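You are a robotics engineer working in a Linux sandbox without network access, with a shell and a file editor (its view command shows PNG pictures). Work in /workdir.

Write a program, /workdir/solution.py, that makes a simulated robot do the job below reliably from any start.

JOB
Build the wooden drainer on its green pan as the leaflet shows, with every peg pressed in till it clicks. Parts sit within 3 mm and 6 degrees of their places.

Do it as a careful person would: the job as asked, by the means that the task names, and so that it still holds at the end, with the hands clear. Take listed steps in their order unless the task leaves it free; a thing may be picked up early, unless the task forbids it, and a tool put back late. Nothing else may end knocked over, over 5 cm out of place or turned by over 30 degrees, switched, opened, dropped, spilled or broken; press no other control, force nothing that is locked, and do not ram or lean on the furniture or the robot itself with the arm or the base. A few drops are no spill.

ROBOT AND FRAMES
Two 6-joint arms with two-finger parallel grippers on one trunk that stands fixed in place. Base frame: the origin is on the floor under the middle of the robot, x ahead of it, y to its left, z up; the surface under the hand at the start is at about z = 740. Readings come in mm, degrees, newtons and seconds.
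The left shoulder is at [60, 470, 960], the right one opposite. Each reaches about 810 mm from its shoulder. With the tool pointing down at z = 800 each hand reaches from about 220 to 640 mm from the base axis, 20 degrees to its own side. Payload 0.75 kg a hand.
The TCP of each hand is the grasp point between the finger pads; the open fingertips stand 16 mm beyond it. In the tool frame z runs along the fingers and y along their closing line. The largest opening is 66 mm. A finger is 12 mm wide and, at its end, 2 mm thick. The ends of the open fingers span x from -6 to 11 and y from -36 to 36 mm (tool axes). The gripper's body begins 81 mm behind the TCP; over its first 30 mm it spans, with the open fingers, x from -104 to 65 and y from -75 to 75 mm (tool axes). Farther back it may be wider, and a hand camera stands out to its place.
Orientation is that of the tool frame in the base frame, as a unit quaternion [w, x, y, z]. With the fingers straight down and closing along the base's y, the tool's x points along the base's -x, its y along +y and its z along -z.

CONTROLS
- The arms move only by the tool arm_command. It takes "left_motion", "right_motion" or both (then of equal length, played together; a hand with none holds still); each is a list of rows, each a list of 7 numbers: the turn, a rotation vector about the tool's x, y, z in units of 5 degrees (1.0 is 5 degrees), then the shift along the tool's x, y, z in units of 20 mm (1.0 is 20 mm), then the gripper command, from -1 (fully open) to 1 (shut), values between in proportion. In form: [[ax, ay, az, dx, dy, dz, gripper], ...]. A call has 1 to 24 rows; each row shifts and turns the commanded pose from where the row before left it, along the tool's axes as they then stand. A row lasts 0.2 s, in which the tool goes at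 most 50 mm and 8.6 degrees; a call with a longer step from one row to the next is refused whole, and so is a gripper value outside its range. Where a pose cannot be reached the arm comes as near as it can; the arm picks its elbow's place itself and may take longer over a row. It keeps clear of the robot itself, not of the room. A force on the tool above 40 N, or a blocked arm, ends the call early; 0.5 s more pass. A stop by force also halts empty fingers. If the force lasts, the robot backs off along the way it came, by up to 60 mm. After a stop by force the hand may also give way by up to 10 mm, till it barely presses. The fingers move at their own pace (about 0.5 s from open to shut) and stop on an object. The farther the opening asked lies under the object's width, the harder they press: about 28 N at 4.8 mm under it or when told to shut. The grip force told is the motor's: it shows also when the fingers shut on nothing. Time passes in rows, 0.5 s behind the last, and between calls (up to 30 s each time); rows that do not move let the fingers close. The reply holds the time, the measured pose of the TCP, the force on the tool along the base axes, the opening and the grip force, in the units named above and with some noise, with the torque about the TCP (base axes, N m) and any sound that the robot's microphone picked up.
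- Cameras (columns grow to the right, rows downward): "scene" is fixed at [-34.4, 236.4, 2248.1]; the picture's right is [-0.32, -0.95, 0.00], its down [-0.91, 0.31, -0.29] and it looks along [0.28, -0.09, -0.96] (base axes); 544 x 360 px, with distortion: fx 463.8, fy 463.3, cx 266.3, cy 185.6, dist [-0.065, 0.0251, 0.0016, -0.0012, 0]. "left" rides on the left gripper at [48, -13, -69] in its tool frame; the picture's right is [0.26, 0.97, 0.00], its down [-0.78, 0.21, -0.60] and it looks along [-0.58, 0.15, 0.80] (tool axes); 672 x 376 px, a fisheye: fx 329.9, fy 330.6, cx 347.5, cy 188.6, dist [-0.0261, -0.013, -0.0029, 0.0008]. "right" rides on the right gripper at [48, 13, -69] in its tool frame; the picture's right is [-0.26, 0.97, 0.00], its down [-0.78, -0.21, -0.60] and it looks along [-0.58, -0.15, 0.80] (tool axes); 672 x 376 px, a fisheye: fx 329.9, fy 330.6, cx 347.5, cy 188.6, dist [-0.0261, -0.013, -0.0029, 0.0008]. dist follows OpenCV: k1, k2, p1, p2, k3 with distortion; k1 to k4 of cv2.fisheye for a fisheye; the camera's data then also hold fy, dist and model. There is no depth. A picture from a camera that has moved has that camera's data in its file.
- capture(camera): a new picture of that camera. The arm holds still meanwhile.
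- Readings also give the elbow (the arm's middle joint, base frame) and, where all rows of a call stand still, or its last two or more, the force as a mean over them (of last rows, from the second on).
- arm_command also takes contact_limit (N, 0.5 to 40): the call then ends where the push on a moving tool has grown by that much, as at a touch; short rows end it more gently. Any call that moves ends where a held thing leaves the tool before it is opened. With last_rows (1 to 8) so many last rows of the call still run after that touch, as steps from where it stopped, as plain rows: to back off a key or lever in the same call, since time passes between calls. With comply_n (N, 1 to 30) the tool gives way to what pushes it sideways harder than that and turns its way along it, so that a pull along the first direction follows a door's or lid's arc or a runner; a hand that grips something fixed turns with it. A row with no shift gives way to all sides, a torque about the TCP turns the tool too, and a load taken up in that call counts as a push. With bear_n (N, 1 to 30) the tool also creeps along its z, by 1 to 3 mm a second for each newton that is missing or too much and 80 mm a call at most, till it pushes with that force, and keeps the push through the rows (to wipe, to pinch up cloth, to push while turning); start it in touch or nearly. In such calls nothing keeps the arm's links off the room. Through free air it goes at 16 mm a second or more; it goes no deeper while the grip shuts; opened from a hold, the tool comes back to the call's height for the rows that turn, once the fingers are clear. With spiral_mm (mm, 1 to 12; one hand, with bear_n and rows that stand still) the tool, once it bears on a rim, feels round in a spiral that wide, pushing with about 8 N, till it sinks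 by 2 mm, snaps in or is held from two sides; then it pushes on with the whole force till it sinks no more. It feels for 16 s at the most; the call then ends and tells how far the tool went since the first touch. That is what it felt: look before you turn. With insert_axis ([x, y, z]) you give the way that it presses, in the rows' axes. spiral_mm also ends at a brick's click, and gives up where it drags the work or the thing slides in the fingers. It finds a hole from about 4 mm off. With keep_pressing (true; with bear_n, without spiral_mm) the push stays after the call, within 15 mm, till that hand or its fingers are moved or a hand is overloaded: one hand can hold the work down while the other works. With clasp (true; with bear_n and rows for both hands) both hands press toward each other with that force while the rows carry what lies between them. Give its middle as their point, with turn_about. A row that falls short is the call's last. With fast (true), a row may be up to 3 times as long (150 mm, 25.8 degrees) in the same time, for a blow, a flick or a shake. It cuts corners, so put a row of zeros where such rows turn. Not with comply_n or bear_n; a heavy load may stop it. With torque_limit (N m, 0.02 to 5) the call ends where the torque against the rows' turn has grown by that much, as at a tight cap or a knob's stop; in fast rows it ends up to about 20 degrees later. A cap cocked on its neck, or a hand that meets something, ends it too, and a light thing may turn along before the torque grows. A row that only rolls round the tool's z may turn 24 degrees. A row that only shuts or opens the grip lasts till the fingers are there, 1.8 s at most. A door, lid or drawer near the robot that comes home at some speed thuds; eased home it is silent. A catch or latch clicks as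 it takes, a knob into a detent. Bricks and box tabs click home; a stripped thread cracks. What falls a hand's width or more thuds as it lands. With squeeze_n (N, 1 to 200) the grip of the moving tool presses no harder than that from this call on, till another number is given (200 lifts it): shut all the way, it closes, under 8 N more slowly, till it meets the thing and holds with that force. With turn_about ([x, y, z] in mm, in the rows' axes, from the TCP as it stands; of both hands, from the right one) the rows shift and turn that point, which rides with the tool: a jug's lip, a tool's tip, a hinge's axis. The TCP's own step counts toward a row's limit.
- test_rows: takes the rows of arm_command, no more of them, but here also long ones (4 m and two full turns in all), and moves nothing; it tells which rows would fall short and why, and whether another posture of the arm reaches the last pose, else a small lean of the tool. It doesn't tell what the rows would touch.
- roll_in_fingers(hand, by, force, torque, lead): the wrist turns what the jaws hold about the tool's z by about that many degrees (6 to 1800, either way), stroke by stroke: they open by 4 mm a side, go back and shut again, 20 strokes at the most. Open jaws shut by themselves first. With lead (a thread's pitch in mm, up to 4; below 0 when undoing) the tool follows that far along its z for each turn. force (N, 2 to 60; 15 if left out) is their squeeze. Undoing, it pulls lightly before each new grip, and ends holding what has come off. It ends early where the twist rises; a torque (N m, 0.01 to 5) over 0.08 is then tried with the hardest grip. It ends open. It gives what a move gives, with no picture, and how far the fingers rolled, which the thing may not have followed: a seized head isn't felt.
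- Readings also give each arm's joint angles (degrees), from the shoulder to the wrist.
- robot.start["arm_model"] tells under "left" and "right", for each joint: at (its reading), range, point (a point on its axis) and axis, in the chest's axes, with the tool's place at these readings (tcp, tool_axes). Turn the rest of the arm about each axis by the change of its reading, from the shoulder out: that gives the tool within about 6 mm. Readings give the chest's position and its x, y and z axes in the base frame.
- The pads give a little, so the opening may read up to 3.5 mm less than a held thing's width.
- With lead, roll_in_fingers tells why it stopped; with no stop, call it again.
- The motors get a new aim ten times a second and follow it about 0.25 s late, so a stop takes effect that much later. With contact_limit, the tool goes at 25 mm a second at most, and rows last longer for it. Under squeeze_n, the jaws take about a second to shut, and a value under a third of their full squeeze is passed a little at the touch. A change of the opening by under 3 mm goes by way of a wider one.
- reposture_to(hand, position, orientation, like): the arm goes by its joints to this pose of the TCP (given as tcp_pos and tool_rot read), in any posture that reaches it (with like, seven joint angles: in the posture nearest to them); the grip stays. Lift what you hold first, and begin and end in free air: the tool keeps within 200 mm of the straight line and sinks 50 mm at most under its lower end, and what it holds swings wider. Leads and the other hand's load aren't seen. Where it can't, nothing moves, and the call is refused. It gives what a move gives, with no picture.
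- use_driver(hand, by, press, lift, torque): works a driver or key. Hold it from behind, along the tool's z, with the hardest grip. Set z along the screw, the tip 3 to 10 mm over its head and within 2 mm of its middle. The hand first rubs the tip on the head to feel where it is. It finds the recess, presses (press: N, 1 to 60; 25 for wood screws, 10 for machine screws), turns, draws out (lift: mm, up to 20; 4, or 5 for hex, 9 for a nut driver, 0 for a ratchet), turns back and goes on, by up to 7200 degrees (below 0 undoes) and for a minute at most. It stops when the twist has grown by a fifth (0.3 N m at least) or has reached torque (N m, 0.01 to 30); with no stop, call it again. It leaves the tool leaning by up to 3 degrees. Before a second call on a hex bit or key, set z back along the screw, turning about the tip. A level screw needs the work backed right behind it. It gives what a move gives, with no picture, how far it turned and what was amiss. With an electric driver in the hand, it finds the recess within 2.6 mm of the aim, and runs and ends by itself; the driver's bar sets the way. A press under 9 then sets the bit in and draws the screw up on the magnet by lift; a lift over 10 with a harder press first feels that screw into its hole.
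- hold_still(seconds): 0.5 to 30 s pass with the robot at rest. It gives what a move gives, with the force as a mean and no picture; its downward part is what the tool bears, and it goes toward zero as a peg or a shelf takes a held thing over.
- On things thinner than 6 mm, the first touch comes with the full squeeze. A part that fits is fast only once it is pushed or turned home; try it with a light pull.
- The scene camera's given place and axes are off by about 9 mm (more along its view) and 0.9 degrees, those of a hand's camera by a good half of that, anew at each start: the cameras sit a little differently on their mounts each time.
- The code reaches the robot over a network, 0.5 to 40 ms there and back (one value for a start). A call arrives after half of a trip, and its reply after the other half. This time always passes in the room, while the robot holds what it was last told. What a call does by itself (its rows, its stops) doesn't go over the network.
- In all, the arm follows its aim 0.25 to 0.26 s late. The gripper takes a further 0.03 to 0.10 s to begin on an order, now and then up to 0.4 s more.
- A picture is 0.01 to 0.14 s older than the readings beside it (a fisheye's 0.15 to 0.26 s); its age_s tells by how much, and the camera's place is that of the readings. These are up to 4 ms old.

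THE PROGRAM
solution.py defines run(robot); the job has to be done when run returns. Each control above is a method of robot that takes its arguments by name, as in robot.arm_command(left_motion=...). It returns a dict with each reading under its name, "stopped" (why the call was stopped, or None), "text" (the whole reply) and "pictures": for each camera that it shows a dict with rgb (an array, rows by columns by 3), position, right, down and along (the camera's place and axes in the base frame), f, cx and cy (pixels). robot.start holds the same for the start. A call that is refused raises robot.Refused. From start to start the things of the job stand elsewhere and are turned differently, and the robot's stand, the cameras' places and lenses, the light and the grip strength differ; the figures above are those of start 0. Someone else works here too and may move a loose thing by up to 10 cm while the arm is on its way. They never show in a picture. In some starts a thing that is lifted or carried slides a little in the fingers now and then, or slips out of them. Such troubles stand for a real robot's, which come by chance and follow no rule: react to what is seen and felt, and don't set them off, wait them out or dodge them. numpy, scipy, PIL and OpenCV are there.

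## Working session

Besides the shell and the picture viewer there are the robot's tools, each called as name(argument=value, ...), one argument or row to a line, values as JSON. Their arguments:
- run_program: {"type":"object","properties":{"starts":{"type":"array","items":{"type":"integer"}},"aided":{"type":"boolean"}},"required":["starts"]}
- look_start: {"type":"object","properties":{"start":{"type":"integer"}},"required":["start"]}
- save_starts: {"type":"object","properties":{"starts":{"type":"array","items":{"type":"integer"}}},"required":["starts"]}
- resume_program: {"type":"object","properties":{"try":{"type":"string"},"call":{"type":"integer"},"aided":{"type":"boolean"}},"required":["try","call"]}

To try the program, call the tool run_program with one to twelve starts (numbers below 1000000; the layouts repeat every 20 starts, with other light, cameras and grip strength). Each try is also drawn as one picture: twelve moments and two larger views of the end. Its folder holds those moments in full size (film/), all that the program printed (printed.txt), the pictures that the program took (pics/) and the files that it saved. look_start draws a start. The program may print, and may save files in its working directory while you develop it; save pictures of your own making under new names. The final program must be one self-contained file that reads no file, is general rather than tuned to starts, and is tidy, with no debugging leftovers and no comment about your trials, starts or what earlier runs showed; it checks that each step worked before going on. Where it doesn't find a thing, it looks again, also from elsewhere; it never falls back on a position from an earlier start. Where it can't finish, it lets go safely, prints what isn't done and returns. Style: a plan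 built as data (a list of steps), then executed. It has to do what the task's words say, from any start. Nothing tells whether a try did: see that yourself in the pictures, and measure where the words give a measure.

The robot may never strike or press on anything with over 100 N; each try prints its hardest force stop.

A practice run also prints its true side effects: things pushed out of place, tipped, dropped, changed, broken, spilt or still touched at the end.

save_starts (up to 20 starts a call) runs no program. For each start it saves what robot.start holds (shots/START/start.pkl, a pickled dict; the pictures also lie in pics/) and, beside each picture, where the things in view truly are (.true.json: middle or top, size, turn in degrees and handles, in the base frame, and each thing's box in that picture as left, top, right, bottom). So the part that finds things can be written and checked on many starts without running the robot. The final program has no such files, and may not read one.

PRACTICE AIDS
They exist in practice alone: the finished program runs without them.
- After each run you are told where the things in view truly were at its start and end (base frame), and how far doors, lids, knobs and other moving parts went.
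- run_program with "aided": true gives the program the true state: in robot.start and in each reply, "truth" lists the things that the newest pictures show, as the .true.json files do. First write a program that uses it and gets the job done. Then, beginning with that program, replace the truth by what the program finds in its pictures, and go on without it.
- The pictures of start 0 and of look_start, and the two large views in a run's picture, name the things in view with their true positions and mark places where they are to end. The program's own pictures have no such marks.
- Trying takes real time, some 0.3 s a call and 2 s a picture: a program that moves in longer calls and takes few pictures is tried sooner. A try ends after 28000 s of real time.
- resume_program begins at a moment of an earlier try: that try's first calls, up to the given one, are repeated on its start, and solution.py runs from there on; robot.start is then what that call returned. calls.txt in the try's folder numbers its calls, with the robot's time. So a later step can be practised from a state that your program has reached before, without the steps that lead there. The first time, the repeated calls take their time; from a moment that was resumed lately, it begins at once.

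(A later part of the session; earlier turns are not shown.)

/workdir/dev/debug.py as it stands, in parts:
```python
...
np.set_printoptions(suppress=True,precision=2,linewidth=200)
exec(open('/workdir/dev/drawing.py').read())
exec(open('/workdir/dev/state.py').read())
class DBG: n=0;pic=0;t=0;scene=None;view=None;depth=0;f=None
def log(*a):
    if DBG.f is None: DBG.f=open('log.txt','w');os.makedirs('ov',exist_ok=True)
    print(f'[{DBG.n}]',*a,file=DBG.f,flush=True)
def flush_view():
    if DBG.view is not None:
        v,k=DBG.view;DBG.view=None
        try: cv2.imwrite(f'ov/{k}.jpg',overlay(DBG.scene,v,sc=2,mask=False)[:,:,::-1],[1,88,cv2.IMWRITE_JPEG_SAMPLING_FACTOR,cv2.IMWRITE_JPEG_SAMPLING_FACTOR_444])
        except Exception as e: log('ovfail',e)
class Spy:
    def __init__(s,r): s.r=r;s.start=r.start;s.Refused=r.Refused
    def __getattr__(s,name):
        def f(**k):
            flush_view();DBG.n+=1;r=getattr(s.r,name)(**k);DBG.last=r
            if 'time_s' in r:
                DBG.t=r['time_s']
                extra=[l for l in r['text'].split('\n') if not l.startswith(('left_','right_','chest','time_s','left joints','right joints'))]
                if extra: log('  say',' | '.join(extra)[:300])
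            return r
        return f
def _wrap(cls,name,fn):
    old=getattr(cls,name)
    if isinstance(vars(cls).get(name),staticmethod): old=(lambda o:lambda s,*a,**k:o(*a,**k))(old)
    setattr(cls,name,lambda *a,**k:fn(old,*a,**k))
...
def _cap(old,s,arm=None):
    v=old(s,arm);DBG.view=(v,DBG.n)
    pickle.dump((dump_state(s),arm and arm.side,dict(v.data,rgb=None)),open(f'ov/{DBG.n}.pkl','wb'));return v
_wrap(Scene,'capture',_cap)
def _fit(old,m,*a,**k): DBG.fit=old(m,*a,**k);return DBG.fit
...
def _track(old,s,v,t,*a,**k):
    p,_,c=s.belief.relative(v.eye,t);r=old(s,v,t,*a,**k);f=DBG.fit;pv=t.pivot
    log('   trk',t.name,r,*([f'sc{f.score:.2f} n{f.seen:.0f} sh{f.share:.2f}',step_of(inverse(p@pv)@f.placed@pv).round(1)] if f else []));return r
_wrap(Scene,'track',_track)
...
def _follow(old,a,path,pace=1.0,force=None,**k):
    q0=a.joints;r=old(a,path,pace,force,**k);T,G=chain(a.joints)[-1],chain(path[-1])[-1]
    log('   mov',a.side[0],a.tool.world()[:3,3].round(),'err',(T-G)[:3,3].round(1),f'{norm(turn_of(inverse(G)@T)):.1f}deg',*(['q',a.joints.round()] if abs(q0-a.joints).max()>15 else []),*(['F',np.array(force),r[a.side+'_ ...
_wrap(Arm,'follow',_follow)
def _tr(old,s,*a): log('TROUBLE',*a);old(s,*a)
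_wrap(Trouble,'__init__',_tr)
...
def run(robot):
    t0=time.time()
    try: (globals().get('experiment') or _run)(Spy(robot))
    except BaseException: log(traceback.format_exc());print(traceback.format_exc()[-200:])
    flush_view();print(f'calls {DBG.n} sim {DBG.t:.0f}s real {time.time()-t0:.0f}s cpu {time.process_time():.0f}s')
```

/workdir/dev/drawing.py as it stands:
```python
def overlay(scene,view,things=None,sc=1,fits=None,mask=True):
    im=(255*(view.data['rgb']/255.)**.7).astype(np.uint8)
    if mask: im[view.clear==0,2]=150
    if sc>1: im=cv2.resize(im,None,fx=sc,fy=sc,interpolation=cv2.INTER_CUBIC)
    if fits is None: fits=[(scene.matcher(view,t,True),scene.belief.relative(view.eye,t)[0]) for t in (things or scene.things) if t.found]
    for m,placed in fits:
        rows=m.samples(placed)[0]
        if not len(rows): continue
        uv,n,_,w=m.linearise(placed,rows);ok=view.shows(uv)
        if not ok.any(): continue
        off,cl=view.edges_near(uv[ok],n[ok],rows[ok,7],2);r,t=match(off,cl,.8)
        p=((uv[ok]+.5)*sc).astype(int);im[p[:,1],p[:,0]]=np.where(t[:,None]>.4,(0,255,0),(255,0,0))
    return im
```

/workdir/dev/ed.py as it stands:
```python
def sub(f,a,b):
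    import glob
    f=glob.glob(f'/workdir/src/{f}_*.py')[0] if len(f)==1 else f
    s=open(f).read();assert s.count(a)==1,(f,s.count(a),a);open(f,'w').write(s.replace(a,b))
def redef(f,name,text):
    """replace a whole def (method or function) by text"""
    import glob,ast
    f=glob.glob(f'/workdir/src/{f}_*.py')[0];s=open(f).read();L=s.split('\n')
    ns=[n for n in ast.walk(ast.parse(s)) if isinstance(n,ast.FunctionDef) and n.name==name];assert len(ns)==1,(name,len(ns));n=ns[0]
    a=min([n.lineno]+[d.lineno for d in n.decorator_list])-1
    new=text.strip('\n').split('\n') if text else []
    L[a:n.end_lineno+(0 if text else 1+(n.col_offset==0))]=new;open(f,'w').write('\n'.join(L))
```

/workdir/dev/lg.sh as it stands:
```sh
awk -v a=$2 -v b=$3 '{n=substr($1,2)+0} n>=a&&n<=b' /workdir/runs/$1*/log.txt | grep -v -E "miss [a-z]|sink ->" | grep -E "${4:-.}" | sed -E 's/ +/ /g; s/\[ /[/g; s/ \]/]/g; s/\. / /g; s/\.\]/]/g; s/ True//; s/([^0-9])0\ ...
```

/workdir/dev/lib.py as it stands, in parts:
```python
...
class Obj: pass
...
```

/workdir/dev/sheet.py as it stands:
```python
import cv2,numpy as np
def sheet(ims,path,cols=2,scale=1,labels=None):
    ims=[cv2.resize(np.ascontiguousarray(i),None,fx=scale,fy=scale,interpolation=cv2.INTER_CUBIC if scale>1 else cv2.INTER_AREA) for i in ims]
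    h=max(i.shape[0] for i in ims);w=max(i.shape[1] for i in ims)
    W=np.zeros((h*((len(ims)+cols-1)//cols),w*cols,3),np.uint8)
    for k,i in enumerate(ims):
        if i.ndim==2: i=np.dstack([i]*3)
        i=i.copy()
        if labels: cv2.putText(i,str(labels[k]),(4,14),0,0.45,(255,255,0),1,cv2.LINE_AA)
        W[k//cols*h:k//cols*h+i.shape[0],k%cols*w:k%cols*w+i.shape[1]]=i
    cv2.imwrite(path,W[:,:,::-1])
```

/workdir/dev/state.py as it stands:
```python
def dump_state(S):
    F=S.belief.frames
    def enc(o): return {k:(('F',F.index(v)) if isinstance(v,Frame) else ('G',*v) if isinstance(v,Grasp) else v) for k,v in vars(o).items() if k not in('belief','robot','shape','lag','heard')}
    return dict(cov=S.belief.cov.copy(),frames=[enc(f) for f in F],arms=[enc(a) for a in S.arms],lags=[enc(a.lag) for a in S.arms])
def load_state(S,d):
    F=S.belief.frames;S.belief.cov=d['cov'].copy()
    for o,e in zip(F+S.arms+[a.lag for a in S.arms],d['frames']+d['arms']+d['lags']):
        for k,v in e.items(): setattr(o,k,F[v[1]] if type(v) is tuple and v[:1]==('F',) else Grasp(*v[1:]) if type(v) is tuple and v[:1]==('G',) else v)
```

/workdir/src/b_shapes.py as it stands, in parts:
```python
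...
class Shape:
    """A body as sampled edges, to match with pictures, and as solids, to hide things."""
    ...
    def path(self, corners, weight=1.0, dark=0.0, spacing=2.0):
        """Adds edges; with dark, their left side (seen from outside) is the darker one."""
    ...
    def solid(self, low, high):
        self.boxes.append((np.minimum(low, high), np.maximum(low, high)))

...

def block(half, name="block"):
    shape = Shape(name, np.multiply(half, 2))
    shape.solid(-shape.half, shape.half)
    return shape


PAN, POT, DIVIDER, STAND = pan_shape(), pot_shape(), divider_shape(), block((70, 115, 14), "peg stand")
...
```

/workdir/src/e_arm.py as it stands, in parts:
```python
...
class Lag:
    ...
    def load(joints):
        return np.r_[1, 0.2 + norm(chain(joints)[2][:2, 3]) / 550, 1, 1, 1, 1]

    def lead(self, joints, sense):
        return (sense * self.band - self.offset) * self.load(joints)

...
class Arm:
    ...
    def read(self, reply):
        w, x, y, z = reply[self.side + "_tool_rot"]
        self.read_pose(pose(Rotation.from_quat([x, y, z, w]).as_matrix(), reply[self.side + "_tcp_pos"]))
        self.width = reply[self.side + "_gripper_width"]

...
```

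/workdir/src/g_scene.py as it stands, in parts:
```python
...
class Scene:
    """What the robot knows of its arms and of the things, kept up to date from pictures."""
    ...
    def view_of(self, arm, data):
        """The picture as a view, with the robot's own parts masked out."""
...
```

View /workdir/view/a.png

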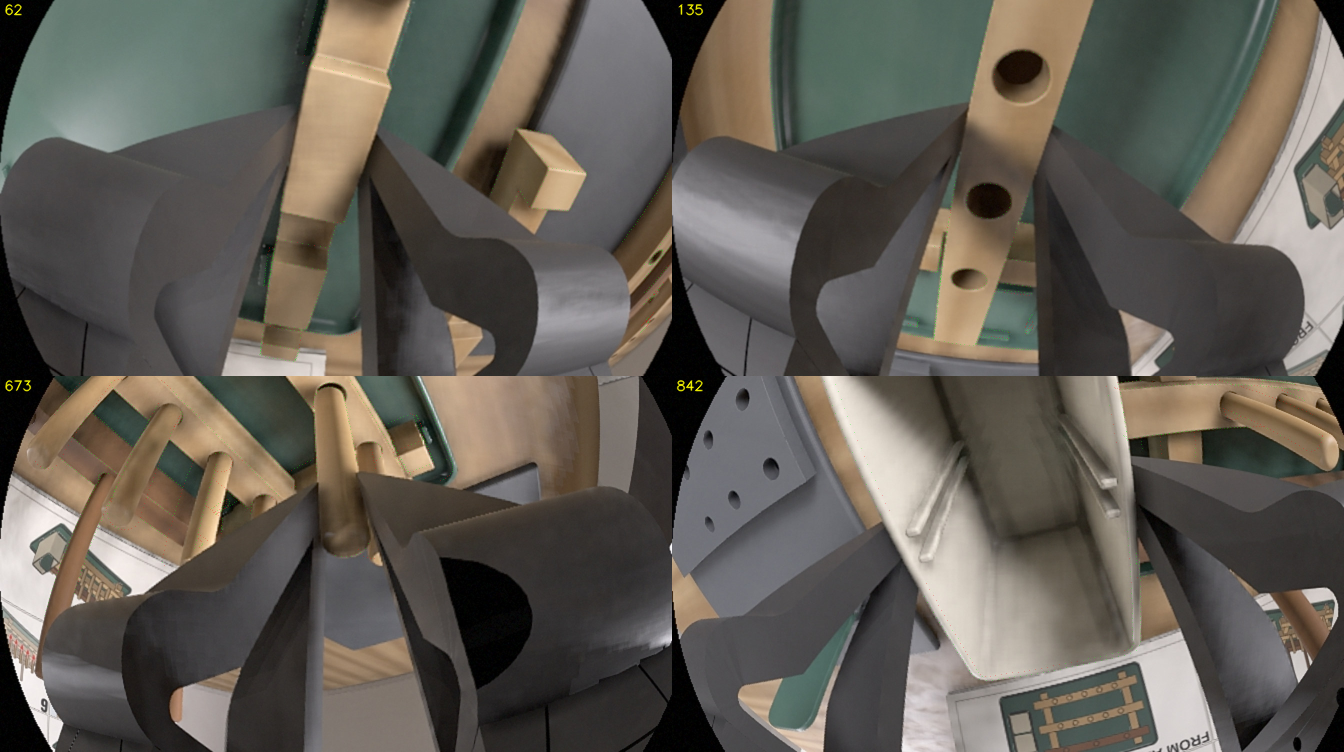

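```bash
cd /workdir; sh dev/lg.sh 013 724 741 | grep -v "trk pan"; sh dev/lg.sh 013 829 837
```

```text
[724] trk plate rail sc.83 n201 sh.35 [-.3 -.2 .1 -.2 .1 0]
[724] trk short peg sc.66 n36 sh.53 [.1 -0 0 .1 .1 -.2]
[724] miss -> [.16 .41 -.13 -.96 3.55 21.08]
[725] mov r [349 69 850] err [0 -1.4 -2.1] .4deg
[726] trk plate rail sc.84 n191 sh.33 [-.2 -.2 .1 -.3 .1 .1]
[726] trk short peg sc.81 n38 sh.55 [0 0 0 0 0 -.1]
[726] miss -> [-.26 -.27 -.13 1.78 1.18 16.31]
[727] mov r [349 70 853] err [-0 -.2 .5] .1deg
[727] sink right 9.0 t=906
[728] mov r [347 70 841] err [-1.3 -0 -2.4] .3deg F [-0 -0 -4] [-7.7, -15.0, 4.9]
[729] trk plate rail sc.80 n206 sh.34 [-0 -.3 .2 -.3 0 -0]
[729] trk short peg sc.87 n19 sh.32 [-0 .2 -0 0 -.1 -.1]
[729] miss -> [-.16 -.02 -.13 .55 -.18 6.59]
[730] say heard: snap
[730] mov r [348 71 835] err [-.8 .5 1.1] .2deg F [-0 -0 -8] [9.6, 15.9, 16.2]
[731] trk plate rail sc.80 n206 sh.33 [0 -.1 .4 0 0 -.2]
[731] trk short peg sc.87 n18 sh.26 [-0 0 -0 0 -0 -.1]
[731] miss -> [-.11 .2 -.15 .33 -.12 1.15]
[732] mov r [348 72 835] err [-1.1 -.4 1.1] .3deg F [-0 -0 -14] [7.7, 13.5, 18.2]
[733] trk plate rail sc.81 n206 sh.34 [-0 -.2 .2 .2 -.1 -.2]
[733] trk short peg sc.87 n18 sh.26 [-.1 -.4 -0 -0 0 -0]
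[733] miss -> [-.21 -.33 -.1 .27 -.09 .95]
[734] mov r [347 70 835] err [-2.2 -1.9 .7] .8deg F [-0 -0 -20] [13.6, 22.5, 13.1]
[735] trk plate rail sc.81 n198 sh.32 [.1 -.1 .1 .1 -0 -.2]
[735] trk short peg sc.86 n18 sh.26 [0 1.2 0 0 -.1 -.4]
[735] miss -> [-.12 .29 -.03 1.72 -.86 1.18]
[736] mov r [347 66 824] err [-1.7 -6.1 -9.7] 1.9deg F [-0 -0 -26] [-1.3, -3.9, 21.5]
[737] trk plate rail sc.74 n179 sh.29 [-0 0 .1 -.1 -0 .1]
[737] trk short peg sc.47 n16 sh.21 [-.1 -.2 -0 -.5 .1 -.2]
[737] miss -> [-.36 -1.96 -.21 9.28 -1.05 -9.51]
[737] release right plate rail t=914
[739] mov r [347 66 856] err [-.2 -.6 -1.2] .0deg
[741] trk plate rail sc.81 n304 sh.55 [-.2 -0 0 -.2 -.2 .3]
[741] trk short peg sc.67 n38 sh.64 [.4 -.7 0 -1.5 -.8 -.6]
[741] miss -> [.03 -2.66 -.2 8.36 -1.53 -9.87]
[829] mov r [330 -461 854] err [2 .3 .5] .3deg
[830] trk pot sc.66 n159 sh.58 [-0 -0 -.4 .2 .3 -.7]
[830] place right t=1013
[831] mov r [406 -94 853] err [-1.6 .3 .2] .5deg q [46 39 71 3 72 46]
[831] aim right 8.5 t=1018
[832] trk pan sc.48 n261 sh.11 [-.1 -.1 .3 2.6 .2 -1.2]
[832] trk pan None sc.13 n7 sh.01 [-0 .1 0 -0 -0 .1]
[832] trk pan None sc.48 n8 sh.02 [-.3 -1 .8 1.5 -1.3 -1]
[832] trk pot sc.63 n159 sh.58 [.2 .1 -0 -.1 -.2 -.4]
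[832] miss -> [.07 .51 -.03 -3.06 2.25 31.03]
[833] mov r [408 -97 837] err [-.3 -2.3 -2.2] .6deg
[834] trk pan None sc.42 n236 sh.09 [-.3 -.1 .4 .7 -.3 -.5]
[834] trk pan None
[834] trk pan None
[834] trk pot sc.63 n158 sh.58 [-0 -.1 0 .2 -0 -.1]
[834] miss -> [-.27 -.24 .35 .18 -2.78 14.37]
[835] mov r [408 -95 833] err [-.1 -.3 -0] .2deg
[836] trk pan None sc.43 n244 sh.09 [-.2 .1 .5 1.1 -.1 -.3]
[836] trk pan None
[836] trk pan None
[836] trk pot sc.62 n159 sh.58 [.1 -.1 0 .2 0 -0]
[836] miss -> [-.16 .04 .06 -.18 -.59 10.41]
[837] mov r [409 -94 832] err [.2 1.2 .2] .2deg
```

```bash
cd /workdir; cat >> dev/lib.py <<'E'
def rundir(r): return sorted(glob.glob(f'/workdir/runs/{r}*'),key=len)[0]
def shots_of(r): return sorted(int(os.path.basename(f)[:-4]) for f in glob.glob(rundir(r)+'/ov/*.pkl'))
def shot(r,n,after=False):
    """scene and view at capture n (or the last one before it); after: belief as the program left it"""
    d=rundir(r);K=shots_of(r);n=max(k for k in K if k<=n)
    P=sorted([f for f in glob.glob(d+'/pics/*.png')],key=lambda f:int(os.path.basename(f).split('_')[0]))[-len(K):]
    rec=pickle.load(open(f'{d}/ov/{n}.pkl','rb'));st,side,data=rec[:3];data['rgb']=cv2.imread(P[K.index(n)])[:,:,::-1].copy()
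    ro=Obj();ro.start=pickle.load(open('/workdir/shots/0/start.pkl','rb'));S=Scene(ro);load_state(S,rec[3] if after and len(rec)>3 else st)
    for a in S.arms: a.calibrated=[0]*9
    v=S.view_of(getattr(S,side) if side else None,data);v.n=n;return S,v
E
python - <<'E'
exec(open('dev/ed.py').read())
redef('dev/debug.py' if 0 else 'b','block','''
def block(half, name="block"):
    shape = Shape(name, np.multiply(half, 2))
    shape.solid(-shape.half, shape.half)
    return shape
''')
s=open('dev/debug.py').read()
a=s.index("        v,k=DBG.view;");b=s.index("class Spy")
s=s[:a]+"        rec,k=DBG.view;DBG.view=None;pickle.dump((*rec,dump_state(DBG.scene)),open(f'ov/{k}.pkl','wb'))\n"+s[b:]
a=s.index("    v=old(s,arm);DBG.view");b=s.index("_wrap(Scene,'capture'")
s=s[:a]+"    v=old(s,arm);DBG.view=((dump_state(s),arm and arm.side,dict(v.data,rgb=None)),DBG.n);return v\n"+s[b:]
s=s.replace("exec(open('/workdir/dev/drawing.py').read())\n","").replace("log('   trk',t.name","log('   trk','LRS'[[s.left.eye,s.right.eye,s.overhead].index(v.eye)],t.name")
s=s.replace("q0=a.joints;r=old(a,path,pace,force,**k);","q0=a.joints;c0=a.commanded;r=old(a,path,pace,force,**k);")
s=s.replace("def _tr(old","""MOVES=[]
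def _learn(old,l,*a): MOVES.append((l is DBG.scene.right.lag,DBG.n,*[np.array(x) for x in a],l.lead(a[0],a[2])));return old(l,*a)
_wrap(Lag,'learn',_learn)
def _tr(old""",1) if 0 else s.replace("def _tr(old,s,*a)","""MOVES=[]
def _learn(old,l,*a): MOVES.append((l is DBG.scene.right.lag,DBG.n,*[np.array(x) for x in a],l.lead(a[0],a[2])));return old(l,*a)
_wrap(Lag,'learn',_learn)
def _tr(old,s,*a)""")
s=s.replace("    flush_view();print(f'calls","    pickle.dump(MOVES,open('moves.pkl','wb'))\n    flush_view();print(f'calls")
open('dev/debug.py','w').write(s)
sub('dev/state.py',"cov=S.belief.cov.copy()","cov=S.belief.cov[np.triu_indices(len(S.belief.cov))]")
sub('dev/state.py',"S.belief.cov=d['cov'].copy()","c=d['cov']\n    if c.ndim==1: c=np.zeros_like(S.belief.cov);c[np.triu_indices(len(c))]=d['cov'];c=c+np.triu(c,1).T\n    S.belief.cov=c.copy()")
sub('dev/drawing.py',"im[p[:,1],p[:,0]]=np.where(t[:,None]>.4,(0,255,0),(255,0,0))","im[p[:,1],p[:,0]]=np.where(t[:,None]>.4,(0,255,255),(255,0,0))")
E
cat > dev/ov.py <<'E'
# ov.py RUN n[r|b][@x,y,zoom] ...   r: raw, b: belief before the picture
exec(open('/workdir/dev/lib.py').read())
if os.path.exists('/workdir/view/a.png'): os.remove('/workdir/view/a.png')
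R=sys.argv[1];L=[];I=[]
for n in sys.argv[2:]:
    if ':' in n: R,n=n.split(':')
    n,_,z=n.partition('@');x,y,sc=map(int,z.split(',')) if z else (336,188,1)
    S,v=shot(R,int(n.rstrip('rb')),not n.endswith('b'));L.append(v.n);im=overlay(S,v,sc=sc,mask=False,fits=[] if n.endswith('r') else None)
    if z: im=np.pad(im,((188,188),(224,224),(0,0)))[y*sc:y*sc+376,x*sc:x*sc+448]
    I.append(im)
sheet(I,'/workdir/view/a.png',min(1344//max(i.shape[1] for i in I),len(I)),1,L)
E
sh dev/lg.sh 013 375 388; python dev/ov.py 013 379r@350,200,3 381r@350,170,3 440r@350,130,3
```

```text
[375] mov r [303 17 1007] err [-.5 -.5 -1.9] .5deg q [59 10 102 30 20 104]
[376] trk short peg sc.54 n56 sh.67 [-.1 -.8 0 -.6 -.2 .7]
[376] seize left short peg 26.0 t=484
[378] mov l [342 119 942] err [-0 -.4 1.5] .5deg q [-29 50 105 -109 117 86]
[379] trk short peg False sc.41 n38 sh.85 [-.1 -1.5 -0 -1 -.4 .3]
[379] trk short peg sc.81 n43 sh.85 [2 -5.7 .1 -1.5 -1 .8]
[380] mov l [334 91 950] err [.5 0 .2] .1deg
[381] trk short peg sc.71 n50 sh.86 [-.1 0 0 .5 0 .8]
[382] mov l [328 78 959] err [-.2 -.1 -.3] .1deg
[383] trk short peg sc.77 n57 sh.85 [-.2 -.2 -0 .1 .3 -.4]
[384] mov l [325 69 965] err [.2 .1 -.3] .1deg
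[385] trk short peg sc.75 n61 sh.83 [-.1 -.1 -0 .6 .3 -1.2]
[388] mov r [289 -27 1045] err [.3 -1 -.7] .2degTraceback (most recent call last):
  File "/workdir/dev/ov.py", line 8, in <module>
    S,v=shot(R,int(n.rstrip('rb')),not n.endswith('b'));L.append(v.n);im=overlay(S,v,sc=sc,mask=False,fits=[] if n.endswith('r') else None)
        ~~~~^^^^^^^^^^^^^^^^^^^^^^^^^^^^^^^^^^^^^^^^^^^
  File "<string>", line 35, in shot
NameError: name 'load_state' is not defined
```

View /workdir/view/a.png

```text
The path /workdir/view/a.png does not exist. Please provide a valid path.
```

```bash
cd /workdir; echo "exec(open('/workdir/dev/state.py').read())" >> dev/lib.py; python dev/ov.py 013 379r@350,80,3 381r@350,110,3 440r@350,150,3
```

```text
(no output)
```

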